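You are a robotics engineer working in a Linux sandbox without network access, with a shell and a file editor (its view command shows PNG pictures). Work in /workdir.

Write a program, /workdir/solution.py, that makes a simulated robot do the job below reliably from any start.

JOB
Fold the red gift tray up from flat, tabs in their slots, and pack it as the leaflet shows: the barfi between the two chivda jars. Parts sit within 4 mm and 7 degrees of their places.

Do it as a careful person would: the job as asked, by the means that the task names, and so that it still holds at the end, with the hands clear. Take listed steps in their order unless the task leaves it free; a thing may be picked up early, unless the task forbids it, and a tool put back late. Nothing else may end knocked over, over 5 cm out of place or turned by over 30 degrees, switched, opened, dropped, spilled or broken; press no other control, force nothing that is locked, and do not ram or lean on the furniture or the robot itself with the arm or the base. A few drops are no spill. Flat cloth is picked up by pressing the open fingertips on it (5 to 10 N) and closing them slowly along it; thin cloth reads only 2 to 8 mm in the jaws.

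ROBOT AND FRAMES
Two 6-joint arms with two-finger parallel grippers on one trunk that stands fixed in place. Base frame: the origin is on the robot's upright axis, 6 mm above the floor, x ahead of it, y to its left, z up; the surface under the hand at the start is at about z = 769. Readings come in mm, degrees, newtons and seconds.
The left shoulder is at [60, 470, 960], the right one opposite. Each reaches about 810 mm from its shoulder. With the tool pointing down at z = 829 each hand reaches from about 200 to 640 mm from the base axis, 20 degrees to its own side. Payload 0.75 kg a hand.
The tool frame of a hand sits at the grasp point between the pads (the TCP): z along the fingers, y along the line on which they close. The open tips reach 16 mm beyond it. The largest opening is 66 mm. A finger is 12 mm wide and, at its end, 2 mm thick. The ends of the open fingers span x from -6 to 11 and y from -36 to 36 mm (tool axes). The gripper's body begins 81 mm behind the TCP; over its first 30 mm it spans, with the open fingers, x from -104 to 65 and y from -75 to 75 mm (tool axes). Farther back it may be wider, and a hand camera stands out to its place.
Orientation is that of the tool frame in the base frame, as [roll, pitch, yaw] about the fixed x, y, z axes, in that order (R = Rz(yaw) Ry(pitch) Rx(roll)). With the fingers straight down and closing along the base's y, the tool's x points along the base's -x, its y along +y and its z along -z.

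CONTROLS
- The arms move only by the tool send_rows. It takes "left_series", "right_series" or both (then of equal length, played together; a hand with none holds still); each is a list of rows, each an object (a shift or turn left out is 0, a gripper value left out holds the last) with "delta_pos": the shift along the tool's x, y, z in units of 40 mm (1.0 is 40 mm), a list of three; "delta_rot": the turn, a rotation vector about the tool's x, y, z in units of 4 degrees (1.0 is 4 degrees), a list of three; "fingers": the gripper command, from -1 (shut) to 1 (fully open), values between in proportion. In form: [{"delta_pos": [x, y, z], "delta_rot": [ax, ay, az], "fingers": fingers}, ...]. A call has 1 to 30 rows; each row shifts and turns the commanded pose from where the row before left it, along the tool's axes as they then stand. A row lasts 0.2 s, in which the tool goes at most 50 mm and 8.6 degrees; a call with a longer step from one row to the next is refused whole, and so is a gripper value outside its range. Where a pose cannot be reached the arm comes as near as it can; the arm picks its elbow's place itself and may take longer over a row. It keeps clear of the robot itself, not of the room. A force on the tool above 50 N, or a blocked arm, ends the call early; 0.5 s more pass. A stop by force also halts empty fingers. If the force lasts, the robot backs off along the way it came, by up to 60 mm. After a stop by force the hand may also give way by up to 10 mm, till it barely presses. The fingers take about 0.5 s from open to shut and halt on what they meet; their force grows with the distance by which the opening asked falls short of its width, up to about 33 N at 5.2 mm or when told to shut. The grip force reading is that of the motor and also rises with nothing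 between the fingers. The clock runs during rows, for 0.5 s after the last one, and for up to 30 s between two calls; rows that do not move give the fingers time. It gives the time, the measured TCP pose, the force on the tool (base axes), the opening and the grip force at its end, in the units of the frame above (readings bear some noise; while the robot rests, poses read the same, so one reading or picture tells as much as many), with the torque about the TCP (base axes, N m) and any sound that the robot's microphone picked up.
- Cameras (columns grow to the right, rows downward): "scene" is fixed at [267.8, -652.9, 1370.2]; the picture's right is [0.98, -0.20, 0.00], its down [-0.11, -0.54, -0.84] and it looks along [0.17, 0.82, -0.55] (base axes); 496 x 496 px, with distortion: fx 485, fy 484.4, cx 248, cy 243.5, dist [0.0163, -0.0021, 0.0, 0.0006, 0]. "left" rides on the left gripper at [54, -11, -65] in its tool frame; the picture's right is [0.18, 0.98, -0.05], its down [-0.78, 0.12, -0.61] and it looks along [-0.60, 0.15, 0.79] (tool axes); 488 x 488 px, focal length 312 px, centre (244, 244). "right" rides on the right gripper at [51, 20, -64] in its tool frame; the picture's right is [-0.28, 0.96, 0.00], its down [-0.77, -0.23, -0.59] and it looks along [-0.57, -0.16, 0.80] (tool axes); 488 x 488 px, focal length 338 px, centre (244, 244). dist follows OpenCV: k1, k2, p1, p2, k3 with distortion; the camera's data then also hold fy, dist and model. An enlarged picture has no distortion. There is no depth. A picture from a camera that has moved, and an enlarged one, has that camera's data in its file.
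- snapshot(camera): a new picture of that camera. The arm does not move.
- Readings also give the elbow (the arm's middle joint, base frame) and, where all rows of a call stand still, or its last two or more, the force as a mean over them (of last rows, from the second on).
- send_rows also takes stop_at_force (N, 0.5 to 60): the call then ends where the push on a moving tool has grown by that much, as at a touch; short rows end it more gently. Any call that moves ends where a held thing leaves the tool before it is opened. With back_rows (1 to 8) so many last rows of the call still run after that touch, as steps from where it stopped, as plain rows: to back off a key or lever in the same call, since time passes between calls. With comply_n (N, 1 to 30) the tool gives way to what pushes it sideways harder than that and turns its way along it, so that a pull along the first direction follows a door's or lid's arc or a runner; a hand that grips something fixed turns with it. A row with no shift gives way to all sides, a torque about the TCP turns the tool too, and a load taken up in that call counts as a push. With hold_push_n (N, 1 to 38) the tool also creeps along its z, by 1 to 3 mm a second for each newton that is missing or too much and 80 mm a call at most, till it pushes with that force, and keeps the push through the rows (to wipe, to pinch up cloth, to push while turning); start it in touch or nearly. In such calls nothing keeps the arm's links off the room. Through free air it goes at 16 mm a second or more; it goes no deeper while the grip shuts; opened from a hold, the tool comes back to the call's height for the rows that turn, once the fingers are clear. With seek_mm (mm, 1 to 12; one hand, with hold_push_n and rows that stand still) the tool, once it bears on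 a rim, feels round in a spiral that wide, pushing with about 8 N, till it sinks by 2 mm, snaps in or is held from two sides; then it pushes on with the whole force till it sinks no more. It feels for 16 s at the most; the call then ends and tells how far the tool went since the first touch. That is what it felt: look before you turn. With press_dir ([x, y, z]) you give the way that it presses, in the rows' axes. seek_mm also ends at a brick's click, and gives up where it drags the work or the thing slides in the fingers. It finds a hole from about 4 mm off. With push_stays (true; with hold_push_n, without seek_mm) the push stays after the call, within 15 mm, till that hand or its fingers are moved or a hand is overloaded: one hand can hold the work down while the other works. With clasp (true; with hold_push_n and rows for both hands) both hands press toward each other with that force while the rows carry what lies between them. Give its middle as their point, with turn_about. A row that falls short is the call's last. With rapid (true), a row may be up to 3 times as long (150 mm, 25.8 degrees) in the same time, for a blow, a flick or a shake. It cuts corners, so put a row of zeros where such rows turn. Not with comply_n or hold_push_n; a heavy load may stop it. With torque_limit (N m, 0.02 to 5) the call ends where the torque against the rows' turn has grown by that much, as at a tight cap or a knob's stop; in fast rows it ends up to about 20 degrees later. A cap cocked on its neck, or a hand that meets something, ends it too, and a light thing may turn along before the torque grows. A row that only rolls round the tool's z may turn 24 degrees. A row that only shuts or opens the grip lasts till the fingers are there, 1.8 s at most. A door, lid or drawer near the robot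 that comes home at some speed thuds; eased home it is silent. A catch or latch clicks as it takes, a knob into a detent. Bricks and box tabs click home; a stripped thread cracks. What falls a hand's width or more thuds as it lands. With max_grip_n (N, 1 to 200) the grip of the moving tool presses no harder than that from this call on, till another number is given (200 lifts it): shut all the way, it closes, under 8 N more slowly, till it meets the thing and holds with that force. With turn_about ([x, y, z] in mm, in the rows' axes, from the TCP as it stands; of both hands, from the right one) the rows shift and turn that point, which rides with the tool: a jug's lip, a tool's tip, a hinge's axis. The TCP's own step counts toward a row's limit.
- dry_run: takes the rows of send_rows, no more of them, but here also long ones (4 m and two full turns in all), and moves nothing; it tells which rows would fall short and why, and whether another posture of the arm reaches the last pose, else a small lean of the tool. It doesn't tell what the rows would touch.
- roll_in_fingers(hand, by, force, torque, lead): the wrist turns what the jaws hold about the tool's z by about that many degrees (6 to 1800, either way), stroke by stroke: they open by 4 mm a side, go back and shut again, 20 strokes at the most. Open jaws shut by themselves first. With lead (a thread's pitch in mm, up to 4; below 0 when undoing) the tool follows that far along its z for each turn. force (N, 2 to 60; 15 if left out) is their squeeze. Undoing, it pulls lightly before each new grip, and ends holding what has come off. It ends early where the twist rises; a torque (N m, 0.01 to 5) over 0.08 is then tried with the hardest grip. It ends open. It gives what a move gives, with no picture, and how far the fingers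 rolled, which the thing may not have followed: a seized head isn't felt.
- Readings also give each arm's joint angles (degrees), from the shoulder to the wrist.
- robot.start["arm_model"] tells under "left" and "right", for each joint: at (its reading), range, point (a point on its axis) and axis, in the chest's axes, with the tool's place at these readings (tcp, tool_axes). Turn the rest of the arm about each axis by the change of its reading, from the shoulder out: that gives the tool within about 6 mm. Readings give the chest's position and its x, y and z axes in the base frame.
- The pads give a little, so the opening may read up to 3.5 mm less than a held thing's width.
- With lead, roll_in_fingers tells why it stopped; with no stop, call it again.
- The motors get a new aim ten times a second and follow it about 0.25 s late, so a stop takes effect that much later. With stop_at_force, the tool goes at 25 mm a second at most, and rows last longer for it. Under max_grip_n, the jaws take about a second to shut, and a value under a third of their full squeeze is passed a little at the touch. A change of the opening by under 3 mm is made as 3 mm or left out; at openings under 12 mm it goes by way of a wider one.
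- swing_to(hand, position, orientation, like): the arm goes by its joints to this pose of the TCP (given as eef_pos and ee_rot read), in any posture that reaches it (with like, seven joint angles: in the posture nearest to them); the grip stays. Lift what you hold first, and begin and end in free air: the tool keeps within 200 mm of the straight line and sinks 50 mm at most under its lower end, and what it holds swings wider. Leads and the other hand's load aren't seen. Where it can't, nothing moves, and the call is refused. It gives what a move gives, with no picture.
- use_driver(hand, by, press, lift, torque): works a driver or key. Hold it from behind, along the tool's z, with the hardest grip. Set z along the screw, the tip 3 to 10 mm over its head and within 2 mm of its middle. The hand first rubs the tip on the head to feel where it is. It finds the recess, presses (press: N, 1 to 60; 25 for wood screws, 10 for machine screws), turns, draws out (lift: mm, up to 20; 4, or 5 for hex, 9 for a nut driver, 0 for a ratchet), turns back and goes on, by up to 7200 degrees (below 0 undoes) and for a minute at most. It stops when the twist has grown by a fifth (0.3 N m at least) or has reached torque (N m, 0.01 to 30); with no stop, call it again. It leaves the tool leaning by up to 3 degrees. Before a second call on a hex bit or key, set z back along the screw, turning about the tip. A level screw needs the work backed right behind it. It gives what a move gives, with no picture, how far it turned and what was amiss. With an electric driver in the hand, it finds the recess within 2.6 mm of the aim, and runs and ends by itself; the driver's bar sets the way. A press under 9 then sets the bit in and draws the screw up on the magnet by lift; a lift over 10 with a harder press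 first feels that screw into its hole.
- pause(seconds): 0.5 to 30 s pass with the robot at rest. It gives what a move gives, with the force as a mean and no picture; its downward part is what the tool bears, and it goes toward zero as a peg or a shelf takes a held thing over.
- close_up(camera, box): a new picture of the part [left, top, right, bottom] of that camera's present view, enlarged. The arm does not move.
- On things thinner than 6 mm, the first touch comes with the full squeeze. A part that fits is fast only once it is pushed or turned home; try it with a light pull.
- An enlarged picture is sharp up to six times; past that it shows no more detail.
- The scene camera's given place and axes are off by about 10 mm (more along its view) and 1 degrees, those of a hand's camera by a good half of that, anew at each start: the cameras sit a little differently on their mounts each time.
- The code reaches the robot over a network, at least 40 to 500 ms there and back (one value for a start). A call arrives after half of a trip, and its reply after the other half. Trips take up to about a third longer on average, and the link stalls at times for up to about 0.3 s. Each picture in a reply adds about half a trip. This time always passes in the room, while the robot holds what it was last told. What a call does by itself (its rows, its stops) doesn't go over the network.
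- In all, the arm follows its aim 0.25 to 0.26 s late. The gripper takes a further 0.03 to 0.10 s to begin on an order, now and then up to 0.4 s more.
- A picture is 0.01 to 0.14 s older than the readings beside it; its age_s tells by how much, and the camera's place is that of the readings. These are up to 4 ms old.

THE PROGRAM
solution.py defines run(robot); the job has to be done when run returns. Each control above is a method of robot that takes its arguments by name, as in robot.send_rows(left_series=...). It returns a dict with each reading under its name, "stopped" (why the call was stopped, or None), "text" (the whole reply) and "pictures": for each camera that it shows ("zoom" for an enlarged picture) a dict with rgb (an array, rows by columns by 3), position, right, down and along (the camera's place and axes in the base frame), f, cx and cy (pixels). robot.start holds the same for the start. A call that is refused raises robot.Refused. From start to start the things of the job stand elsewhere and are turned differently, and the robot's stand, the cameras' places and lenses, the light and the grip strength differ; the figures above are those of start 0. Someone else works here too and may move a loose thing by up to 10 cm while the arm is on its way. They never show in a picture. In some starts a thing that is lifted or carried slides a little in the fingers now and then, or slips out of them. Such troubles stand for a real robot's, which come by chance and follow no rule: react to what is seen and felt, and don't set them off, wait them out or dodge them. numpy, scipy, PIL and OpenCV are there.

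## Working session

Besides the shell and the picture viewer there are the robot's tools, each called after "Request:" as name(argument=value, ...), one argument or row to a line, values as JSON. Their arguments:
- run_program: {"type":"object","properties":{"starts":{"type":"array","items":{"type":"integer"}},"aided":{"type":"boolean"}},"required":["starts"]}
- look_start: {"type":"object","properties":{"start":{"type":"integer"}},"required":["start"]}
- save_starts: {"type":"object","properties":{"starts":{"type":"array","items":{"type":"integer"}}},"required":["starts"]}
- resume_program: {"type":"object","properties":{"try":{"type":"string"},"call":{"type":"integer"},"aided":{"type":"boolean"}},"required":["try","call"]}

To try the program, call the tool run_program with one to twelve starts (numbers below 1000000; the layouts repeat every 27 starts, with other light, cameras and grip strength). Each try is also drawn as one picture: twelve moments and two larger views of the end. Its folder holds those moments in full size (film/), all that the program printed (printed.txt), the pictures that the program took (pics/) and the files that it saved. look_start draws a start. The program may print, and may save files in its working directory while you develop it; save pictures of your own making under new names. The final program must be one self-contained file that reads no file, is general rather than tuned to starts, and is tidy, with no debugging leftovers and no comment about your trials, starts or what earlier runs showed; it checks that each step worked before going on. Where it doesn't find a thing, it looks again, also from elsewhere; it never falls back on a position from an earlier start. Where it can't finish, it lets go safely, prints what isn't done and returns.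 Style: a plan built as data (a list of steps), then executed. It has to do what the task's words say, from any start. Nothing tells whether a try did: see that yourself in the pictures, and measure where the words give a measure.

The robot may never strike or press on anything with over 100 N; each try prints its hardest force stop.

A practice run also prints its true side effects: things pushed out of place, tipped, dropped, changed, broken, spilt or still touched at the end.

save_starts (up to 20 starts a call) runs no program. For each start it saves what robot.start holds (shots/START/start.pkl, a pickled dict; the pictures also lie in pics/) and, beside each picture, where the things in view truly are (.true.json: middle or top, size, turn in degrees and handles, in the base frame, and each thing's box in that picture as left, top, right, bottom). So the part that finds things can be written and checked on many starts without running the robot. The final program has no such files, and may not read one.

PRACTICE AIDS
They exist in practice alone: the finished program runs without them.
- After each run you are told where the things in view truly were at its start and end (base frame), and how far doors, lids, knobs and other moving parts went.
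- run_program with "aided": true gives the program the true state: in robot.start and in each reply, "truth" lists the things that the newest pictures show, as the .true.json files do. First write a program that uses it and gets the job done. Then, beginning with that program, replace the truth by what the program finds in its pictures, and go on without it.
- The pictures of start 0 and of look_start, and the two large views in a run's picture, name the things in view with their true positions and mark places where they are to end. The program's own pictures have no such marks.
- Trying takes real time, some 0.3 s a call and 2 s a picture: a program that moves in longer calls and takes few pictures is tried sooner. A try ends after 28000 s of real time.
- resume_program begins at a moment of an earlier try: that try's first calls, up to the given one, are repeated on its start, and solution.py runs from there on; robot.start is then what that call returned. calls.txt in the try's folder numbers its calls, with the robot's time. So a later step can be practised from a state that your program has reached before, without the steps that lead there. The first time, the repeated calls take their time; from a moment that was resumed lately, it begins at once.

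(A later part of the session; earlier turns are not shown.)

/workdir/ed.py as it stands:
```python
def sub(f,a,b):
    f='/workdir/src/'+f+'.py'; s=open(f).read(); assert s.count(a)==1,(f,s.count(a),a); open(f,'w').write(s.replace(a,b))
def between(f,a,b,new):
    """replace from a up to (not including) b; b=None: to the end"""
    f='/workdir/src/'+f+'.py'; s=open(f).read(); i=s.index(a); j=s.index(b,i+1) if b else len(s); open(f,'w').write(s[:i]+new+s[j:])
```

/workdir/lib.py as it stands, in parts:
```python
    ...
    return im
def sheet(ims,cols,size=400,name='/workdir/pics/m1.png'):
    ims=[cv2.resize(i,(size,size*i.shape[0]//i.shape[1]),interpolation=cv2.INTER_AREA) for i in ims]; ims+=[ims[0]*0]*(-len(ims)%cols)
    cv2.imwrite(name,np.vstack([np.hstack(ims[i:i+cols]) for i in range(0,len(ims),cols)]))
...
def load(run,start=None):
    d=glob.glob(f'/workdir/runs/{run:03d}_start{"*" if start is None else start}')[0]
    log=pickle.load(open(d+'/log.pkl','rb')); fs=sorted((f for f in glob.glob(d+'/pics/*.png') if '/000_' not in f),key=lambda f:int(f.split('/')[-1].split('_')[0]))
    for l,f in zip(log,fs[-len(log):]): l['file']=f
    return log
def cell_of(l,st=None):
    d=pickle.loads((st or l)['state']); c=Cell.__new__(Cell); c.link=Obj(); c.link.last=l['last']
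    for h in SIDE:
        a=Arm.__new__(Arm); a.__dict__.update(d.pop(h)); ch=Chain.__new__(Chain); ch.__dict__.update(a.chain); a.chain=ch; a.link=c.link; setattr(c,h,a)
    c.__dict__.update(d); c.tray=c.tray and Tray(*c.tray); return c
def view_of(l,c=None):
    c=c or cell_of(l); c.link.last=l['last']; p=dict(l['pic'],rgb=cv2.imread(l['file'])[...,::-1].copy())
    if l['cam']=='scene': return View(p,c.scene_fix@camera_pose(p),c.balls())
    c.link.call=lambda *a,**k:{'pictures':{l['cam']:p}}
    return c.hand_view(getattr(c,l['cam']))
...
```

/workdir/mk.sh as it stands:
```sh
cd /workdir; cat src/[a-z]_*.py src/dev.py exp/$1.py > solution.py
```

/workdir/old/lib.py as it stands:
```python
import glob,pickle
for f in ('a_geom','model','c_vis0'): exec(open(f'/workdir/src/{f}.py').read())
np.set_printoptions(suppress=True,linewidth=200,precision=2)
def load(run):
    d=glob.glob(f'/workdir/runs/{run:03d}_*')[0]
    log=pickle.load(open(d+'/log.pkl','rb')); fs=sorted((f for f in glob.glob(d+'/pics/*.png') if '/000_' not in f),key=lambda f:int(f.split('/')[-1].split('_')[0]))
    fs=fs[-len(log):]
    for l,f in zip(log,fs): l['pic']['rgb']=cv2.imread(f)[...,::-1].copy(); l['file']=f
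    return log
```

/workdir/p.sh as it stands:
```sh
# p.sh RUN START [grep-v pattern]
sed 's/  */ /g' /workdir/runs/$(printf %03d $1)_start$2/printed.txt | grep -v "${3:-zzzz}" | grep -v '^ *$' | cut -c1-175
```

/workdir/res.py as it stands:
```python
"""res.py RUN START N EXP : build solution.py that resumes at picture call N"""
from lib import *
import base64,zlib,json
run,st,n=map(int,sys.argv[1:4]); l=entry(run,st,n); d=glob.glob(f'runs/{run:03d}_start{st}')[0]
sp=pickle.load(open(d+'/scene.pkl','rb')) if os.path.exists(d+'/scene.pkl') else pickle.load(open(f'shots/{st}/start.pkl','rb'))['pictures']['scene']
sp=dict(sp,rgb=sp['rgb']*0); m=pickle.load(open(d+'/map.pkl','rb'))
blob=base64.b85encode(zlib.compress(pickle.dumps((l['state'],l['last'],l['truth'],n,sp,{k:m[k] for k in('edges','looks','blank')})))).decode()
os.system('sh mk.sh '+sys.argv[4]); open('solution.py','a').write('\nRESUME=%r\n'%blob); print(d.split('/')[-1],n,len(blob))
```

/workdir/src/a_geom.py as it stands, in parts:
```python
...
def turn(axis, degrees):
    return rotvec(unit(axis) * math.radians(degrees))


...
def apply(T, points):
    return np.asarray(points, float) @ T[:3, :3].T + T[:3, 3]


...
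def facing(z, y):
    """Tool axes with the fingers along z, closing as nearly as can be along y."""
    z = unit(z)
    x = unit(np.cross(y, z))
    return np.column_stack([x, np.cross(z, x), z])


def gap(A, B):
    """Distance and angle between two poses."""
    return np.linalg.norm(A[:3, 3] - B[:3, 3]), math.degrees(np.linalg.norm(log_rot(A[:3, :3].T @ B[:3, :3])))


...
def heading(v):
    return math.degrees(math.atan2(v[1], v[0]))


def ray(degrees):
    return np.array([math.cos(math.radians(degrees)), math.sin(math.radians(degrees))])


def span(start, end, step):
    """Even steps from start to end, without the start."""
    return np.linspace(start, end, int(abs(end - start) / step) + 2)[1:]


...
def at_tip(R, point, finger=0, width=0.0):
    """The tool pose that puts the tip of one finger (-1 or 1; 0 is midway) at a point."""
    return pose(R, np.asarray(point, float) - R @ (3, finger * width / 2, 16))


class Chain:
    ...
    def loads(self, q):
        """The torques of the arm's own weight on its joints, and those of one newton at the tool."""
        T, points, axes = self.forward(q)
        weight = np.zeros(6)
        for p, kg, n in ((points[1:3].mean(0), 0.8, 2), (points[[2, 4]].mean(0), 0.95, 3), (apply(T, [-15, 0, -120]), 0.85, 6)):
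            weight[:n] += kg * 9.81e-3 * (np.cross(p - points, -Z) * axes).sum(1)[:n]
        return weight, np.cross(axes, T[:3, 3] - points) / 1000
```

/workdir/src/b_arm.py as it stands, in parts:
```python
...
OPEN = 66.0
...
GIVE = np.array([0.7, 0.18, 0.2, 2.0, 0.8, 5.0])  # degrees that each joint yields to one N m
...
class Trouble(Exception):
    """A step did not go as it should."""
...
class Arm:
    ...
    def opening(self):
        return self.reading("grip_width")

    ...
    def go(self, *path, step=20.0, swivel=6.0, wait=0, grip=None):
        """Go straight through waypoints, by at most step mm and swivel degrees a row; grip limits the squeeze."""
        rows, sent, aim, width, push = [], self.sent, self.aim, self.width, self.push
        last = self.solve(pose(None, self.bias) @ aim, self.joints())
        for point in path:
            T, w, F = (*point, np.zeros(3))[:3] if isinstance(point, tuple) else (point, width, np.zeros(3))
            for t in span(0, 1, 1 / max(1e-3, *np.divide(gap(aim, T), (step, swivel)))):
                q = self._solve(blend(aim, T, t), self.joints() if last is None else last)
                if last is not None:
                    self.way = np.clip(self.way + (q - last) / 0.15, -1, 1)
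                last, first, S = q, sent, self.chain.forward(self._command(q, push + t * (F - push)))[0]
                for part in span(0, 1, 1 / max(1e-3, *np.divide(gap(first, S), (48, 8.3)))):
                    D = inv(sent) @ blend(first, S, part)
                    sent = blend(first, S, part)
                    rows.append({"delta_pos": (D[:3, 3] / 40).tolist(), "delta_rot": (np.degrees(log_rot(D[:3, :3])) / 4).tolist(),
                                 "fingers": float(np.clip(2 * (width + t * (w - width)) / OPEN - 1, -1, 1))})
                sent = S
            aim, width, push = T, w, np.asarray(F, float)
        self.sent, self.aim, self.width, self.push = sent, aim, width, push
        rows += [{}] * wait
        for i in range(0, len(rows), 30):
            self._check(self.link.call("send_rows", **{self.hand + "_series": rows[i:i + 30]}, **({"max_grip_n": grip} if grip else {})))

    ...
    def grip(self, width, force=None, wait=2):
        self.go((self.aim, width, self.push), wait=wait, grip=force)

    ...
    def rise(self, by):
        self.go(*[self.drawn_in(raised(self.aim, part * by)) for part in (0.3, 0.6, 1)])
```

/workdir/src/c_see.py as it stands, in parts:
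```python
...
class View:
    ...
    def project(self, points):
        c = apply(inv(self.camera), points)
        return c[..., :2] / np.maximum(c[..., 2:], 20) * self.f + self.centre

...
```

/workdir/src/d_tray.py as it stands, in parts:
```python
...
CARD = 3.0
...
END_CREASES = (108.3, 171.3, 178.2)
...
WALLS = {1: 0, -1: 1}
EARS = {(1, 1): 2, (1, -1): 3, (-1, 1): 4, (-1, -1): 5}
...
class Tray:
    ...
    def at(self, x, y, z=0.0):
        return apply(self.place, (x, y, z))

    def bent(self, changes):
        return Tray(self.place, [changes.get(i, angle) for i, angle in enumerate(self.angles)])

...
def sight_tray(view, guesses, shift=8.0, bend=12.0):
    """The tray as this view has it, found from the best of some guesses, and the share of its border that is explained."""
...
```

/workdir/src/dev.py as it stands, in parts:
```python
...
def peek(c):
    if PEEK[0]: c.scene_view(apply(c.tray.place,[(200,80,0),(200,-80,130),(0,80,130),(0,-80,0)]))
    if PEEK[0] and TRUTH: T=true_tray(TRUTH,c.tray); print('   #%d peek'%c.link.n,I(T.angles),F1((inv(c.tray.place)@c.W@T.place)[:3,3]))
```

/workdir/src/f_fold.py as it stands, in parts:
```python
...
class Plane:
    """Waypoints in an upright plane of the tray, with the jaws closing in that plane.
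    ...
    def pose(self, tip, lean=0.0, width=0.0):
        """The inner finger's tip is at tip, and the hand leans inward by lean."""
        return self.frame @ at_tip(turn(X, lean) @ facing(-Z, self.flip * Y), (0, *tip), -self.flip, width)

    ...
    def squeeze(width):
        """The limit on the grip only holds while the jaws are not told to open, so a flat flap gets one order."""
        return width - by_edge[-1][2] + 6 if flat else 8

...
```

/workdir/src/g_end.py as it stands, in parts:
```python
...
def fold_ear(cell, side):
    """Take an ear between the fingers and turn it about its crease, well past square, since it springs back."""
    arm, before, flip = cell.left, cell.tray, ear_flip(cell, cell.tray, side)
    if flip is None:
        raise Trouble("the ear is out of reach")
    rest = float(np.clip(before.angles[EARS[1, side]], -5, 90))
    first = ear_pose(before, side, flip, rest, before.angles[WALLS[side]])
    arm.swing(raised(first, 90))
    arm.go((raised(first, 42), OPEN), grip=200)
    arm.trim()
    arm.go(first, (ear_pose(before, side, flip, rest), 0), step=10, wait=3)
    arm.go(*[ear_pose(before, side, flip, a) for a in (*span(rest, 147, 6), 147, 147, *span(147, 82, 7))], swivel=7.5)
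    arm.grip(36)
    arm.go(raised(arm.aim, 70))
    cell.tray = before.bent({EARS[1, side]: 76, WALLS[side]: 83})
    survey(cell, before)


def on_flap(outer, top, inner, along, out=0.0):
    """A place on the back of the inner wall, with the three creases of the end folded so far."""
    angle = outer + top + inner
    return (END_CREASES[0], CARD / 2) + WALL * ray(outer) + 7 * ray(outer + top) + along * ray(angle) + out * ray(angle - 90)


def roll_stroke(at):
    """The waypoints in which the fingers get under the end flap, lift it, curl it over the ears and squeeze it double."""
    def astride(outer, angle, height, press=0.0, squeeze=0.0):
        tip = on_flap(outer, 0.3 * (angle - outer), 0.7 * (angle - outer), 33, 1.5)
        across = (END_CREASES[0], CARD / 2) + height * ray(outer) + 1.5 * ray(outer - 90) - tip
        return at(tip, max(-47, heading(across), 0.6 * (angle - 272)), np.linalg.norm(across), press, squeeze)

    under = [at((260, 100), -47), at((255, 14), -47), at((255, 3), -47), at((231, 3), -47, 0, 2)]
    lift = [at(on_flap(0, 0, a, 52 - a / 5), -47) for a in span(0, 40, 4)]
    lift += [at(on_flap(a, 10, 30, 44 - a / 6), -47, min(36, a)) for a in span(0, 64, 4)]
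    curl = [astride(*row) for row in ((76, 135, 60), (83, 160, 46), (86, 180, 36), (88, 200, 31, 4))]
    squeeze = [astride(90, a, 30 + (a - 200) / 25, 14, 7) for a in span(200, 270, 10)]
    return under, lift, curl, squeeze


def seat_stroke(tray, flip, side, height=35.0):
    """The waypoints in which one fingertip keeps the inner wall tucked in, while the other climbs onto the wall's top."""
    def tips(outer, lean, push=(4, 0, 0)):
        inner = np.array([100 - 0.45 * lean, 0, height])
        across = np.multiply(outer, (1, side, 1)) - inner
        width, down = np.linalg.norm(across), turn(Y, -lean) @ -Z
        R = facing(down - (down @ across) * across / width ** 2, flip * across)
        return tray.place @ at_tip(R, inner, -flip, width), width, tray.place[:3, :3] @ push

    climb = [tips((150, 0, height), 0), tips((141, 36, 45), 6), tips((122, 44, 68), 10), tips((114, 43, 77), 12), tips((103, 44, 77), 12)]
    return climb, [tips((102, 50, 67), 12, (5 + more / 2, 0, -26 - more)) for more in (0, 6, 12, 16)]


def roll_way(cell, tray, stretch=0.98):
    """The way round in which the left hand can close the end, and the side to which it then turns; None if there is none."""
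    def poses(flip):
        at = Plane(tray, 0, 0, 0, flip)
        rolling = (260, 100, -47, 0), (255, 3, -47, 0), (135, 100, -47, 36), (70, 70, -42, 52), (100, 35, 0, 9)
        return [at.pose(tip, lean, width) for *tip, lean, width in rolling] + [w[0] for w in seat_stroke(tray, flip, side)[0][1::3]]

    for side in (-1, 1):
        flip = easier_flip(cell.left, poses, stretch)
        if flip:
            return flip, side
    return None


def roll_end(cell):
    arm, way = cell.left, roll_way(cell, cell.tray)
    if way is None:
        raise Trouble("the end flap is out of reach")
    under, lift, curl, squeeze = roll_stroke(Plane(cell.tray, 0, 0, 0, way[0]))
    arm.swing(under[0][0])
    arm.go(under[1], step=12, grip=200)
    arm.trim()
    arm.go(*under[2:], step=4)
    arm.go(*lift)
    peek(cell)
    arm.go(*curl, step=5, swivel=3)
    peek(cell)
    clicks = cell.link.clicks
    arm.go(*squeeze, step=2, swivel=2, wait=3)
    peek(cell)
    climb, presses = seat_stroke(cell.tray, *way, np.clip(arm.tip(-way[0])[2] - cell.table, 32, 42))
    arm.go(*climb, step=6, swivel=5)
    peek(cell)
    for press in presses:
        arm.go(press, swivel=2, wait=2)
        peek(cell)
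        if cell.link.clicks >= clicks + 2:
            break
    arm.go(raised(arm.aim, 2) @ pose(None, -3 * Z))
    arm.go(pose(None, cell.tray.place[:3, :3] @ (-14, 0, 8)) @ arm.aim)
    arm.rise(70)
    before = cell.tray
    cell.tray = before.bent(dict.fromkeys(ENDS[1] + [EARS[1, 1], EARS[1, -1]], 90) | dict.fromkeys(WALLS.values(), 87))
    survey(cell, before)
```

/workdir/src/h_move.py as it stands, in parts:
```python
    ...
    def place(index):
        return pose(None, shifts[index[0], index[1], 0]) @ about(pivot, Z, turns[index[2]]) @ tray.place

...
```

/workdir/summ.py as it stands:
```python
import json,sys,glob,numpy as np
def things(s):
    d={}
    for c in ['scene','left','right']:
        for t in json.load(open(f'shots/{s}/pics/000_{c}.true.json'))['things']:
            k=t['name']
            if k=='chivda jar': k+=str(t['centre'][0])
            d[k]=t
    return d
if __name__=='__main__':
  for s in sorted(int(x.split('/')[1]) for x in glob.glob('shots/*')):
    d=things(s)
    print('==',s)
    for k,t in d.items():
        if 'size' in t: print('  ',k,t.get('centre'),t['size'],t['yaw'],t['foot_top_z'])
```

```bash
cd /workdir && cat > v4.py <<'E'
"""v4.py run start n x0 x1 y0 y1 z : rectified view in the tray's frame"""
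from lib import *
r,s=map(int,sys.argv[1:3]); L=load(r,s); ims=[]
x0,x1,y0,y1,z=map(float,sys.argv[3:8]); k=600/(y1-y0)
for n in sys.argv[8:]:
    i=[l['n'] for l in L].index(int(n)); l=L[i]; c=cell_of(l); v=view_of(l,c); tray,ex=sight_tray(v,[c.tray],3,3)
    x,y=np.meshgrid(np.arange(x0,x1,1/k),np.arange(y0,y1,1/k)); im=cv2.remap(v.rgb[...,::-1],np.float32(v.project(apply(tray.place,np.dstack([x,y,0*x+z])))),None,cv2.INTER_CUBIC)
    for g in range(int(x0),int(x1),5): cv2.line(im,(int((g-x0)*k),0),(int((g-x0)*k),20 if g%10 else 600),(255,255,0),1)
    ims.append(im)
cv2.imwrite('pics/m1.png',np.hstack(ims))
E
python3 -c "
from lib import *
print([(l['n'],l['cam'][0]) for l in load(41,2)])"; python3 v4.py 41 2 80 120 -60 60 3 8 10 183; for r in 25 26 27 28; do sh p.sh $r '*' | tail -4; done
```

```text
[(3, 's'), (4, 's'), (6, 'l'), (8, 'l'), (10, 'l'), (12, 'l'), (14, 'l'), (16, 'l'), (18, 'l'), (20, 'l'), (22, 'l'), (24, 'l'), (26, 'l'), (29, 'r'), (31, 'r'), (33, 'r'), (35, 'r'), (37, 'r'), (39, 'r'), (42, 'l'), (49, 'l'), (51, 'l'), (60, 'l'), (62, 'l'), (71, 'l'), (73, 'l'), (82, 'l'), (84, 'l'), (94, 'l'), (96, 'l'), (105, 'l'), (107, 'l'), (116, 'l'), (118, 'l'), (127, 'l'), (129, 'l'), (139, 'l'), (141, 'l'), (151, 'l'), (153, 'l'), (163, 'l'), (165, 'l'), (172, 'l'), (174, 'l'), (183, 'l'), (193, 'l'), (200, 'l'), (206, 's'), (209, 's'), (211, 's'), (219, 's'), (223, 'l')]
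press t440 tips [-98.1 -0.4 68.7] [-98.1 -0.4 68.7] err [ 3.7 -0.4 1.7] F [-3. -3. 18.] w 0.0 24.6 | [397 110 753] y-87 t0 bw=83 fw=84 lbe=87 lfe=83 liw=74 low=54 lwt=42 rfe=-
press t442 tips [-98.5 -0.8 67.6] [-98.5 -0.8 67.6] err [ 3.3 -0.8 0.6] F [ 3. 2. 20.] w 0.0 24.8 | [397 110 753] y-87 t0 bw=84 fw=84 lbe=87 lfe=84 liw=75 low=54 lwt=41 rfe=-1
press t444 tips [-98.2 -0.4 67.1] [-98.2 -0.4 67.1] err [ 3.6 -0.5 0.1] F [ 4. 4. 26.] w 0.0 24.6 | [397 110 753] y-87 t0 bw=84 fw=85 lbe=88 lfe=84 liw=78 low=55 lwt=39 rfe=-1
up t445 tips [-100.2 -1.3 129.6] [-100.2 -1.3 129.6] err [ 1.8 -1.2 -0.4] F [ 1. 1. -4.] w 0.0 24.6 | [396 111 753] y-87 t0 bw=82 fw=85 lbe=81 lfe=83 liw=70 low=50 lwt=39 rfe=
press t442 tips [-101.3 -0.9 65.5] [-101.3 -0.9 65.5] err [ 0.6 -0.9 -1.5] F [ 1. 3. 18.] w 0.0 25.5 | [397 110 753] y-87 t0 bw=87 fw=87 lbe=89 lfe=89 liw=100 low=90 lwt=80 rf
press t443 tips [-101.6 -1.2 63.7] [-101.6 -1.2 63.7] err [ 0.3 -1.2 -3.3] F [ 4. 5. 22.] w 0.0 25.4 | [397 110 753] y-87 t0 bw=87 fw=87 lbe=89 lfe=89 liw=88 low=90 lwt=91 rfe
press t445 tips [-101.5 -1.1 62.9] [-101.5 -1.1 62.9] err [ 0.4 -1.1 -4.1] F [ 2. 5. 29.] w 0.0 25.6 | [397 110 753] y-87 t0 bw=87 fw=87 lbe=89 lfe=89 liw=85 low=89 lwt=94 rfe
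up t447 tips [-97.5 -1.7 130.9] [-97.5 -1.7 130.9] err [ 4.5 -1.6 0.9] F [ 0. 1. -5.] w 0.0 25.4 | [394 112 753] y-86 t0 bw=87 fw=87 lbe=89 lfe=89 liw=85 low=89 lwt=93 rfe=-12
 File "solution.py", line 188, in swing
 q=s.ch.solve(T); s.way=np.sign(q-s.g.q(s.h)-s.off); s.force=np.zeros(3); s.g.swing(s.h,s.order(q,s.force)); s.aim=T
 ~^~~~~~~~~~~
TypeError: unsupported operand type(s) for -: 'NoneType' and 'float'
120 t54 tips [ 1.1 -26.5 46.3] [ 1.1 -46.1 46.3] err [ 1.1 -3.4 0.2] F [6. 6. 2.] w 19.6 0.0 | [408 154 753] y-93 t0 
140 t56 tips [ -0.4 -40.8 34.9] [ -0.4 -40.8 34.9] err [-0.3 -4. -0.7] F [5. 5. 2.] w 0.0 23.0 | [408 154 753] y-93 t0 
155 t58 tips [ -0.6 -46.4 24.2] [ -0.6 -46.4 24.2] err [-0.5 -2.1 -0.6] F [3. 7. 2.] w 0.0 22.8 | [408 154 753] y-93 t0 
up t62 tips [ -1. 15. 108.4] [ -0.6 -25. 108.3] err [-0.7 -0. -1.7] F [ 0. -0. -5.] w 40.0 0.1 | [408 154 753] y-93 t0 
```

View /workdir/pics/m1.png

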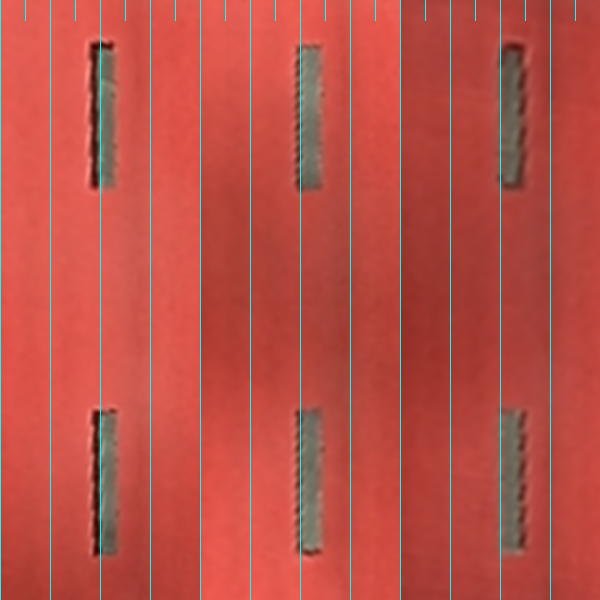

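```bash
cd /workdir && sh p.sh 25 '*' | head -14 | cut -c1-170; sh p.sh 26 '*' | head -5| cut -c1-170
```

```text
back t431 tips [-101.8 1.2 10.7] [-110. 1.2 10.7] err [-0.4 1.1 -1.2] F [ 9. 7. -2.] w 8.2 33.2 | [397 110 755] y-87 t1 bw=84 fw=84 lbe=89 lfe=89 liw=120 low=90 lwt=59 ro
open t433 tips [-85.6 1. 14.8] [-125.9 0.8 14.7] err [-0.8 0.8 -0.2] F [ 5. 4. -6.] w 40.3 0.6 | [397 110 756] y-87 t1 bw=84 fw=84 lbe=89 lfe=89 liw=105 low=89 lwt=59 row
up t435 tips [-102.5 -0. 98.6] [-102.5 -0. 98.6] err [-0.5 0. -1.4] F [-5. -5. -0.] w 0.0 24.8 | [397 110 753] y-87 t0 bw=82 fw=84 lbe=81 lfe=82 liw=70 low=51 lwt=44 rfe=
over t437 tips [-101.9 -0.4 69.7] [-101.9 -0.4 69.7] err [ 0.1 -0.4 -0.2] F [1. 1. 7.] w 0.0 25.1 | [397 110 753] y-87 t0 bw=82 fw=84 lbe=82 lfe=82 liw=71 low=51 lwt=44 r
press t439 tips [-99. -0.2 69.3] [-99. -0.2 69.3] err [ 2.8 -0.4 2.3] F [ 1. 1. 13.] w 0.0 24.1 | [397 110 753] y-87 t0 bw=83 fw=84 lbe=86 lfe=83 liw=71 low=53 lwt=44 rfe
press t440 tips [-98.1 -0.4 68.7] [-98.1 -0.4 68.7] err [ 3.7 -0.4 1.7] F [-3. -3. 18.] w 0.0 24.6 | [397 110 753] y-87 t0 bw=83 fw=84 lbe=87 lfe=83 liw=74 low=54 lwt=42 
press t442 tips [-98.5 -0.8 67.6] [-98.5 -0.8 67.6] err [ 3.3 -0.8 0.6] F [ 3. 2. 20.] w 0.0 24.8 | [397 110 753] y-87 t0 bw=84 fw=84 lbe=87 lfe=84 liw=75 low=54 lwt=41 r
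press t444 tips [-98.2 -0.4 67.1] [-98.2 -0.4 67.1] err [ 3.6 -0.5 0.1] F [ 4. 4. 26.] w 0.0 24.6 | [397 110 753] y-87 t0 bw=84 fw=85 lbe=88 lfe=84 liw=78 low=55 lwt=39 r
up t445 tips [-100.2 -1.3 129.6] [-100.2 -1.3 129.6] err [ 1.8 -1.2 -0.4] F [ 1. 1. -4.] w 0.0 24.6 | [396 111 753] y-87 t0 bw=82 fw=85 lbe=81 lfe=83 liw=70 low=50 lwt=39
open t430 tips [-94.9 -1.5 6.9] [-136.7 -1.6 22.3] err [-2.6 -1.6 -1.1] F [ 8. 6. -6.] w 44.6 0.1 | [397 110 753] y-87 t0 bw=87 fw=86 lbe=89 lfe=89 liw=100 low=89 lwt=78
open t433 tips [-84.5 -0.4 14.8] [-126.1 -0.6 14.7] err [-0.4 -0.6 -0.3] F [ 7. 6. -4.] w 41.6 0.0 | [397 110 753] y-87 t0 bw=87 fw=87 lbe=89 lfe=89 liw=100 low=89 lwt=78
up t435 tips [-101.9 0.1 98.2] [-101.9 0.1 98.2] err [ 0.1 0. -1.8] F [-4. -5. -1.] w 0.0 26.0 | [397 110 753] y-87 t0 bw=87 fw=87 lbe=89 lfe=89 liw=100 low=89 lwt=78 rfe
over t437 tips [-101.9 -1.1 68.6] [-101.9 -1.1 68.6] err [ 0.1 -1.1 -1.4] F [0. 1. 4.] w 0.0 26.3 | [397 110 753] y-87 t0 bw=87 fw=87 lbe=89 lfe=89 liw=100 low=89 lwt=78 
press t439 tips [-101.8 -1.4 65.5] [-101.8 -1.4 65.5] err [ 0.1 -1.4 -1.5] F [-0. 2. 7.] w 0.0 25.5 | [397 110 753] y-87 t0 bw=87 fw=87 lbe=89 lfe=89 liw=100 low=89 lwt=7
```

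```bash
cd /workdir && python3 - <<'E'
from ed import *
sub('g_end','[tips((102, 50, 67), 12, (5 + more / 2, 0, -26 - more)) for more in (0, 6, 12, 16)]','[tips((x, 48, 68), 12, (5, 0, -press)) for x, press in ((102, 10), (98, 12), (97, 30), (95, 8), (94, 38))]')
E
python3 res.py 43 2 225 e7
```

```text
043_start2 225 57383
```

Request:
resume_program(
  try="043_start2",
  call=225,
  aided=true,
)

```text
start 2: the program ran to its end; ended at 440 s after 14 calls; force stops 0; side effects: gift right side is still touched; gift left inner is still touched; gift front is still touched; picture: runs/053_start2/film.png
truly, at the start (base frame, mm): gift tray middle [487.0, 83.0, 810.0], turned -110.0 degrees; barfi pack middle [656.0, -256.0, 835.0], turned 7.0 degrees; chivda jar middle [461.0, -238.0, 844.0], turned -94.0 degrees; chivda jar middle [546.0, -239.0, 844.0], turned -97.0 degrees; gift tray right front ear middle [348.0, -12.0, 810.0], turned to 0.0 degrees (shut 90.0, open 0.0); gift tray front wall middle [392.0, 117.0, 810.0], turned to 0.0 degrees (shut 90.0, open 0.0); gift tray right outer wall middle [440.0, -49.0, 810.0], turned to 0.0 degrees (shut 90.0, open 0.0); gift tray right wall top middle [428.0, -82.0, 810.0], turned to 0.0 degrees (shut 90.0, open 0.0); gift tray right inner wall middle [417.0, -114.0, 810.0], turned to 0.0 degrees (shut 90.0, open 0.0); snack board middle [562.0, -249.0, 813.0], turned -99.0 degrees; gift tray left front ear middle [439.0, 244.0, 810.0], turned to 0.0 degrees (shut 90.0, open 0.0); gift tray right back ear middle [535.0, -79.0, 810.0], turned to 0.0 degrees (shut 90.0, open 0.0); gift tray back wall middle [582.0, 49.0, 810.0], turned to 0.0 degrees (shut 90.0, open 0.0); gift tray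 left outer wall middle [534.0, 215.0, 810.0], turned to 0.0 degrees (shut 90.0, open 0.0); gift tray left wall top middle [546.0, 248.0, 810.0], turned to 0.0 degrees (shut 90.0, open 0.0); gift tray left back ear middle [626.0, 178.0, 810.0], turned to 0.0 degrees (shut 90.0, open 0.0)
truly, at the end (base frame, mm): gift tray middle [396.0, 250.0, 810.0], turned -110.0 degrees; barfi pack middle [656.0, -256.0, 835.0], turned 7.0 degrees; chivda jar middle [461.0, -238.0, 844.0], turned -94.0 degrees; chivda jar middle [546.0, -239.0, 844.0], turned -97.0 degrees; gift tray left inner wall middle [430.0, 346.0, 843.0], turned to 104.0 degrees (shut 90.0, open 0.0); gift tray right outer wall middle [349.0, 118.0, 810.0], turned to -0.0 degrees (shut 90.0, open 0.0); gift tray left wall top middle [432.0, 349.0, 873.0], turned to 76.2 degrees (shut 90.0, open 0.0); gift tray left outer wall middle [433.0, 352.0, 841.0], turned to 89.7 degrees (shut 90.0, open 0.0); gift tray left front ear middle [393.0, 363.0, 843.0], turned to 89.6 degrees (shut 90.0, open 0.0); gift tray right wall top middle [337.0, 85.0, 810.0], turned to 0.2 degrees (shut 90.0, open 0.0); gift tray left back ear middle [470.0, 335.0, 843.0], turned to 89.6 degrees (shut 90.0, open 0.0); gift tray right front ear middle [278.0, 148.0, 839.0], turned to -7.8 degrees (shut 90.0, open 0.0); gift tray right back ear middle [420.0, 97.0, 839.0], turned to -4.9 degrees (shut 90.0, open 0.0); gift tray right inner wall middle [325.0, 53.0, 810.0], turned to -0.1 degrees (shut 90.0, open 0.0); gift tray front wall middle [328.0, 274.0, 841.0], turned to 83.9 degrees (shut 90.0, open 0.0); gift tray back wall middle [464.0, 225.0, 841.0], turned to 84.2 degrees (shut 90.0, open 0.0)
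truly, parts that move: gift tray right front ear turns from 90 (shut) to 0 (open) degrees: 0 at the start, -7.8 to 0 on the way, -7.8 at the end; gift tray front wall turns from 90 (shut) to 0 (open) degrees: 0 at the start, 0 to 83.9 on the way, 83.9 at the end; gift tray right outer wall turns from 90 (shut) to 0 (open) degrees: 0 at the start, 0 to 4.2 on the way, -0 at the end; gift tray right wall top turns from 90 (shut) to 0 (open) degrees: 0 at the start, 0 to 0.2 on the way, 0.2 at the end; gift tray right inner wall turns from 90 (shut) to 0 (open) degrees: 0 at the start, -0.1 to 0 on the way, -0.1 at the end; gift tray left front ear turns from 90 (shut) to 0 (open) degrees: 0 at the start, 0 to 90 on the way, 89.6 at the end; gift tray right back ear turns from 90 (shut) to 0 (open) degrees: 0 at the start, -4.9 to 0 on the way, -4.9 at the end; gift tray back wall turns from 90 (shut) to 0 (open) degrees: 0 at the start, 0 to 84.2 on the way, 84.2 at the end
```

```bash
cd /workdir && sh p.sh 53 2
```

```text
 #226 l trial tips 87.4 1.1 36.2 / 131.1 0.6 36.0 err -5.2 0.8 -0.9 F -3 0 -7 w 43.7 1.3
 #227 peek 83 83 90 90 -8 -5 90 46 120 4 0 0 -2.5 1.4 8.0
 #228 l trial tips 93.8 1.4 35.3 / 102.5 -41.8 75.7 err -0.7 1.8 -1.0 F -7 -6 -2 w 59.8 0.7
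 #229 peek 83 83 90 90 -8 -5 90 59 120 0 0 0 -1.5 1.8 0.0
 #230 l trial tips 93.5 4.2 34.1 / 101.8 -45.2 66.8 err -0.6 3.4 -1.5 F -5 11 8 w 59.8 0.3
 #231 peek 83 83 90 90 -8 -5 90 60 119 0 0 0 -1.5 1.8 0.0
 #232 l trial tips 94.0 3.1 34.7 / 98.5 -44.6 66.2 err -0.0 3.1 -1.4 F -8 -4 4 w 57.3 1.6
 #233 peek 83 83 90 90 -8 -5 90 61 119 0 0 0 -1.5 1.8 0.0
 #234 l trial tips 94.0 4.9 33.4 / 98.5 -44.1 65.7 err 0.5 4.1 -2.3 F -7 -10 11 w 58.8 6.7
 #235 peek 84 84 90 90 -8 -5 90 64 115 0 0 0 -1.5 1.8 0.0
 #236 l trial tips 93.9 6.6 33.0 / 94.6 -41.3 63.6 err -0.5 6.4 -3.5 F -8 -6 0 w 56.9 0.4
 #237 peek 84 84 90 90 -8 -5 90 67 113 0 0 0 -1.5 1.8 0.0
 #238 l trial tips 93.1 18.1 19.2 / 94.2 -31.0 48.4 err -0.6 16.8 -17.6 F -8 -4 11 w 57.1 0.0
 #239 peek 84 84 90 90 -8 -5 90 76 104 0 0 0 -1.5 1.8 0.0
```

```bash
cd /workdir && python3 - <<'E'
from ed import *
sub('g_end','[tips((x, 48, 68), 12, (5, 0, -press)) for x, press in ((102, 10), (98, 12), (97, 30), (95, 8), (94, 38))]','[tips((x, 49, 67), 12, (8, 0, -press)) for x, press in ((102, 8), (100.5, 20), (100, 32), (100, 42))]')
sub('b_arm','''                    self.way = np.clip(self.way + (q - last) / 0.15, -1, 1)
''','''                    self.way = np.clip(self.way + (q - last + GIVE * (self.chain.loads(q)[1] @ harder)) / 0.15, -1, 1)
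''')
sub('b_arm','''            for t in span(0, 1, 1 / max(1e-3, *np.divide(gap(aim, T), (step, swivel)))):
''','''            shares = span(0, 1, 1 / max(1e-3, *np.divide(gap(aim, T), (step, swivel))))
            harder = (F - push) * shares[0] * (np.linalg.norm(F) > np.linalg.norm(push) + 5)
            for t in shares:
''')
E
python3 res.py 43 2 225 e7
```

```text
043_start2 225 57383
```

Request:
resume_program(
  try="043_start2",
  call=225,
  aided=true,
)

```text
start 2: the program ran to its end; ended at 436 s after 10 calls; force stops 0; side effects: gift right side is still touched; gift left roll is still touched; gift left inner is still touched; picture: runs/054_start2/film.png
truly, at the start (base frame, mm): gift tray middle [487.0, 83.0, 810.0], turned -110.0 degrees; barfi pack middle [656.0, -256.0, 835.0], turned 7.0 degrees; chivda jar middle [461.0, -238.0, 844.0], turned -94.0 degrees; chivda jar middle [546.0, -239.0, 844.0], turned -97.0 degrees; gift tray right front ear middle [348.0, -12.0, 810.0], turned to 0.0 degrees (shut 90.0, open 0.0); gift tray front wall middle [392.0, 117.0, 810.0], turned to 0.0 degrees (shut 90.0, open 0.0); gift tray right outer wall middle [440.0, -49.0, 810.0], turned to 0.0 degrees (shut 90.0, open 0.0); gift tray right wall top middle [428.0, -82.0, 810.0], turned to 0.0 degrees (shut 90.0, open 0.0); gift tray right inner wall middle [417.0, -114.0, 810.0], turned to 0.0 degrees (shut 90.0, open 0.0); snack board middle [562.0, -249.0, 813.0], turned -99.0 degrees; gift tray left front ear middle [439.0, 244.0, 810.0], turned to 0.0 degrees (shut 90.0, open 0.0); gift tray right back ear middle [535.0, -79.0, 810.0], turned to 0.0 degrees (shut 90.0, open 0.0); gift tray back wall middle [582.0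, 49.0, 810.0], turned to 0.0 degrees (shut 90.0, open 0.0); gift tray left outer wall middle [534.0, 215.0, 810.0], turned to 0.0 degrees (shut 90.0, open 0.0); gift tray left wall top middle [546.0, 248.0, 810.0], turned to 0.0 degrees (shut 90.0, open 0.0); gift tray left back ear middle [626.0, 178.0, 810.0], turned to 0.0 degrees (shut 90.0, open 0.0)
truly, at the end (base frame, mm): gift tray middle [397.0, 249.0, 810.0], turned -110.0 degrees; barfi pack middle [656.0, -256.0, 835.0], turned 7.0 degrees; chivda jar middle [461.0, -238.0, 844.0], turned -94.0 degrees; chivda jar middle [546.0, -239.0, 844.0], turned -97.0 degrees; gift tray left wall top middle [433.0, 348.0, 873.0], turned to 80.3 degrees (shut 90.0, open 0.0); gift tray right outer wall middle [349.0, 118.0, 810.0], turned to -0.0 degrees (shut 90.0, open 0.0); gift tray left inner wall middle [432.0, 345.0, 843.0], turned to 100.0 degrees (shut 90.0, open 0.0); gift tray left outer wall middle [434.0, 351.0, 841.0], turned to 89.7 degrees (shut 90.0, open 0.0); gift tray left back ear middle [471.0, 334.0, 842.0], turned to 89.6 degrees (shut 90.0, open 0.0); gift tray right wall top middle [337.0, 85.0, 810.0], turned to 0.2 degrees (shut 90.0, open 0.0); gift tray left front ear middle [396.0, 362.0, 842.0], turned to 89.6 degrees (shut 90.0, open 0.0); gift tray right front ear middle [279.0, 148.0, 840.0], turned to -7.8 degrees (shut 90.0, open 0.0); gift tray right back ear middle [419.0, 96.0, 840.0], turned to -4.9 degrees (shut 90.0, open 0.0); gift tray right inner wall middle [325.0, 53.0, 810.0], turned to -0.1 degrees (shut 90.0, open 0.0); gift tray back wall middle [464.0, 225.0, 841.0], turned to 86.0 degrees (shut 90.0, open 0.0); gift tray front wall middle [330.0, 274.0, 841.0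], turned to 86.0 degrees (shut 90.0, open 0.0)
truly, parts that move: gift tray right front ear turns from 90 (shut) to 0 (open) degrees: 0 at the start, -7.8 to 0 on the way, -7.8 at the end; gift tray front wall turns from 90 (shut) to 0 (open) degrees: 0 at the start, 0 to 86 on the way, 86 at the end; gift tray right outer wall turns from 90 (shut) to 0 (open) degrees: 0 at the start, 0 to 4.2 on the way, -0 at the end; gift tray right wall top turns from 90 (shut) to 0 (open) degrees: 0 at the start, 0 to 0.2 on the way, 0.2 at the end; gift tray right inner wall turns from 90 (shut) to 0 (open) degrees: 0 at the start, -0.1 to 0 on the way, -0.1 at the end; gift tray left front ear turns from 90 (shut) to 0 (open) degrees: 0 at the start, 0 to 90 on the way, 89.6 at the end; gift tray right back ear turns from 90 (shut) to 0 (open) degrees: 0 at the start, -4.9 to 0 on the way, -4.9 at the end; gift tray back wall turns from 90 (shut) to 0 (open) degrees: 0 at the start, 0 to 86 on the way, 86 at the end
```

```bash
cd /workdir && sh p.sh 54 2
```

```text
 #226 l trial tips 87.4 1.1 36.2 / 131.1 0.6 36.0 err -5.2 0.8 -0.9 F -3 0 -7 w 43.7 1.3
 #227 peek 83 83 90 90 -8 -5 90 46 120 4 0 0 -2.5 1.4 8.0
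 #228 l trial tips 93.8 1.4 35.3 / 102.5 -41.8 75.7 err -0.7 1.8 -1.0 F -7 -6 -2 w 59.8 0.7
 #229 peek 83 83 90 90 -8 -5 90 59 120 0 0 0 -1.5 1.8 0.0
 #230 l trial tips 94.1 3.2 35.4 / 101.7 -47.1 66.6 err -0.4 2.4 -0.4 F -9 12 10 w 59.6 0.1
 #231 peek 83 83 90 90 -8 -5 90 60 119 0 0 0 -2.1 0.5 0.0
 #232 l trial tips 94.3 2.8 34.6 / 101.6 -47.2 65.9 err 0.5 2.1 -1.1 F -10 1 18 w 59.4 6.5
 #233 peek 84 84 90 90 -8 -5 90 66 114 0 0 0 -2.1 0.5 0.0
 HEARD click, click
 #234 l trial tips 93.9 3.2 33.3 / 101.0 -47.1 64.5 err 0.3 2.3 -2.4 F -9 -5 22 w 59.6 6.6
 #235 peek 86 86 90 90 -8 -5 90 80 100 0 0 0 -2.1 0.5 0.0
```

```bash
cd /workdir && python3 - <<'E'
from ed import *
between('g_end','def roll_stroke','def roll_way','''def roll_stroke(at):
    """The waypoints in which the fingers get under the end flap, lift it, curl it over the ears and squeeze it double."""
    def astride(outer, angle, height, press=0.0, squeeze=0.0):
        tip = on_flap(outer, 0.3 * (angle - outer), 0.7 * (angle - outer), 47, 1.5)
        across = (END_CREASES[0], CARD / 2) + height * ray(outer) + 1.5 * ray(outer - 90) - tip
        return at(tip, max(-47, heading(across), 0.6 * (angle - 272)), min(OPEN, np.linalg.norm(across)), press, squeeze)

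    under = [at((260, 100), -47), at((255, 14), -47), at((255, 3), -47), at((231, 3), -47, 0, 2)]
    lift = [at(on_flap(0, 0, a, 52 - a / 8), -47) for a in span(0, 40, 4)]
    lift += [at(on_flap(a, 10, 31, 47), -47, min(46, a)) for a in span(0, 62, 4)]
    curl = [astride(*row) for row in ((76, 135, 60), (83, 160, 44), (86, 180, 32), (88, 200, 22, 4))]
    return under, lift, curl, [astride(90, a, 21, 12, OPEN) for a in span(200, 270, 10)]


def seat_stroke(tray, flip, side):
    """The waypoints in which one fingertip keeps the inner wall tucked in, while the other climbs on top and presses it home."""
    def tips(outer, height=35.0, lean=12.0, push=(4, 0, 0)):
        inner = np.array([100 - 0.45 * lean, 0, height])
        across = np.multiply(outer, (1, side, 1)) - inner
        width, down = np.linalg.norm(across), turn(Y, -lean) @ -Z
        R = facing(down - (down @ across) * across / width ** 2, flip * across)
        return tray.place @ at_tip(R, inner, -flip, width), width, tray.place[:3, :3] @ push

    climb = [tips((148, 0, 24), 24, 0), tips((141, 36, 40), 29, 6), tips((122, 44, 68), 35, 10), tips((115, 43, 78)), tips((103, 44, 78))]
    presses = (102, 8), (100.5, 20), (100, 32), (100, 42), (100, 12), (99.5, 36), (99.5, 48)
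    return climb, [tips((x, 49, 67), push=(8, 0, -press)) for x, press in presses]


''')
sub('g_end','(135, 100, -47, 36), (70, 70, -42, 52), (100, 35, 0, 9)','(135, 110, -47, 46), (60, 70, -38, 62), (100, 22, 0, 9)')
between('g_end','    arm.go(*squeeze, step=2','    before = cell.tray\n    cell.tray = before.bent(dict','''    arm.go(*squeeze, step=3, swivel=2, wait=2)
    for _ in range(4):
        if arm.opening() > 14:
            arm.go(at((105 - arm.opening(), 18), -5, arm.opening() + 4, 12), wait=2)
            arm.go(squeeze[-1], step=2, wait=6)
    peek(cell)
    if not 6 < arm.opening() < 22:
        raise Trouble("the end wall did not double over")
    climb, presses = seat_stroke(cell.tray, *way)
    arm.go(*climb, step=6, swivel=5)
    peek(cell)
    for n, press in enumerate(presses):
        if n < 4 or cell.link.clicks < clicks + 2:
            arm.go(press, swivel=2, wait=1)
            peek(cell)
    arm.go(climb[-1][0])
    arm.go(pose(None, cell.tray.place[:3, :3] @ (-10, 0, 4)) @ arm.aim)
    arm.rise(70)
''')
sub('g_end','    under, lift, curl, squeeze = roll_stroke(Plane(cell.tray, 0, 0, 0, way[0]))\n','    at = Plane(cell.tray, 0, 0, 0, way[0])\n    under, lift, curl, squeeze = roll_stroke(at)\n')
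sub('g_end','span(147, 82, 7)','span(147, 92, 7)')
sub('g_end','{EARS[1, side]: 76, WALLS[side]: 83}','{EARS[1, side]: 80, WALLS[side]: 81}')
sub('g_end','    arm.grip(36)\n','    arm.grip(40)\n')
E
python3 res.py 41 2 183 e5
```

```text
041_start2 183 56200
```

Request:
resume_program(
  try="041_start2",
  call=183,
  aided=true,
)

```text
start 2: the program ran to its end; ended at 575 s after 121 calls; force stops 0; side effects: gift right front ear is still touched; gift right back ear is still touched; gift left roll is still touched; picture: runs/055_start2/film.png
truly, at the start (base frame, mm): gift tray middle [487.0, 83.0, 810.0], turned -110.0 degrees; barfi pack middle [656.0, -256.0, 835.0], turned 7.0 degrees; chivda jar middle [461.0, -238.0, 844.0], turned -94.0 degrees; chivda jar middle [546.0, -239.0, 844.0], turned -97.0 degrees; gift tray right front ear middle [348.0, -12.0, 810.0], turned to 0.0 degrees (shut 90.0, open 0.0); gift tray front wall middle [392.0, 117.0, 810.0], turned to 0.0 degrees (shut 90.0, open 0.0); gift tray right outer wall middle [440.0, -49.0, 810.0], turned to 0.0 degrees (shut 90.0, open 0.0); gift tray right wall top middle [428.0, -82.0, 810.0], turned to 0.0 degrees (shut 90.0, open 0.0); gift tray right inner wall middle [417.0, -114.0, 810.0], turned to 0.0 degrees (shut 90.0, open 0.0); snack board middle [562.0, -249.0, 813.0], turned -99.0 degrees; gift tray left front ear middle [439.0, 244.0, 810.0], turned to 0.0 degrees (shut 90.0, open 0.0); gift tray right back ear middle [535.0, -79.0, 810.0], turned to 0.0 degrees (shut 90.0, open 0.0); gift tray back wall middle [582.0, 49.0, 810.0], turned to 0.0 degrees (shut 90.0, open 0.0); gift tray left outer wall middle [534.0, 215.0, 810.0], turned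 to 0.0 degrees (shut 90.0, open 0.0); gift tray left wall top middle [546.0, 248.0, 810.0], turned to 0.0 degrees (shut 90.0, open 0.0); gift tray left back ear middle [626.0, 178.0, 810.0], turned to 0.0 degrees (shut 90.0, open 0.0)
truly, at the end (base frame, mm): gift tray middle [425.0, 170.0, 810.0], turned 104.0 degrees; barfi pack middle [656.0, -256.0, 835.0], turned 7.0 degrees; chivda jar middle [461.0, -238.0, 844.0], turned -94.0 degrees; chivda jar middle [546.0, -239.0, 844.0], turned -97.0 degrees; gift tray left wall top middle [450.0, 68.0, 873.0], turned to 86.2 degrees (shut 90.0, open 0.0); gift tray right front ear middle [437.0, 280.0, 839.0], turned to 92.4 degrees (shut 90.0, open 0.0); gift tray right back ear middle [360.0, 263.0, 843.0], turned to 89.3 degrees (shut 90.0, open 0.0); gift tray left outer wall middle [451.0, 65.0, 841.0], turned to 89.5 degrees (shut 90.0, open 0.0); gift tray left inner wall middle [449.0, 72.0, 842.0], turned to 93.1 degrees (shut 90.0, open 0.0); gift tray right outer wall middle [392.0, 306.0, 810.0], turned to 0.1 degrees (shut 90.0, open 0.0); gift tray left back ear middle [410.0, 59.0, 843.0], turned to 89.9 degrees (shut 90.0, open 0.0); gift tray left front ear middle [486.0, 77.0, 839.0], turned to 89.6 degrees (shut 90.0, open 0.0); gift tray right wall top middle [383.0, 340.0, 810.0], turned to 0.9 degrees (shut 90.0, open 0.0); gift tray right inner wall middle [381.0, 351.0, 840.0], turned to 74.0 degrees (shut 90.0, open 0.0); gift tray front wall middle [491.0, 187.0, 841.0], turned to 90.9 degrees (shut 90.0, open 0.0); gift tray back wall middle [355.0, 153.0, 841.0], turned to 84.3 degrees (shut 90.0, open 0.0)
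truly, parts that move: gift tray right front ear turns from 90 (shut) to 0 (open) degrees: 0 at the start, -7.8 to 132.1 on the way, 92.4 at the end; gift tray front wall turns from 90 (shut) to 0 (open) degrees: 0 at the start, 0 to 90.9 on the way, 90.9 at the end; gift tray right outer wall turns from 90 (shut) to 0 (open) degrees: 0 at the start, -2.7 to 10.9 on the way, 0.1 at the end; gift tray right wall top turns from 90 (shut) to 0 (open) degrees: 0 at the start, -1.1 to 10.8 on the way, 0.9 at the end; gift tray right inner wall turns from 90 (shut) to 0 (open) degrees: 0 at the start, -0.1 to 139.7 on the way, 74 at the end; gift tray left front ear turns from 90 (shut) to 0 (open) degrees: 0 at the start, -7.8 to 133 on the way, 89.6 at the end; gift tray right back ear turns from 90 (shut) to 0 (open) degrees: 0 at the start, -4.9 to 133 on the way, 89.3 at the end; gift tray back wall turns from 90 (shut) to 0 (open) degrees: 0 at the start, 0 to 90.3 on the way, 84.3 at the end
```

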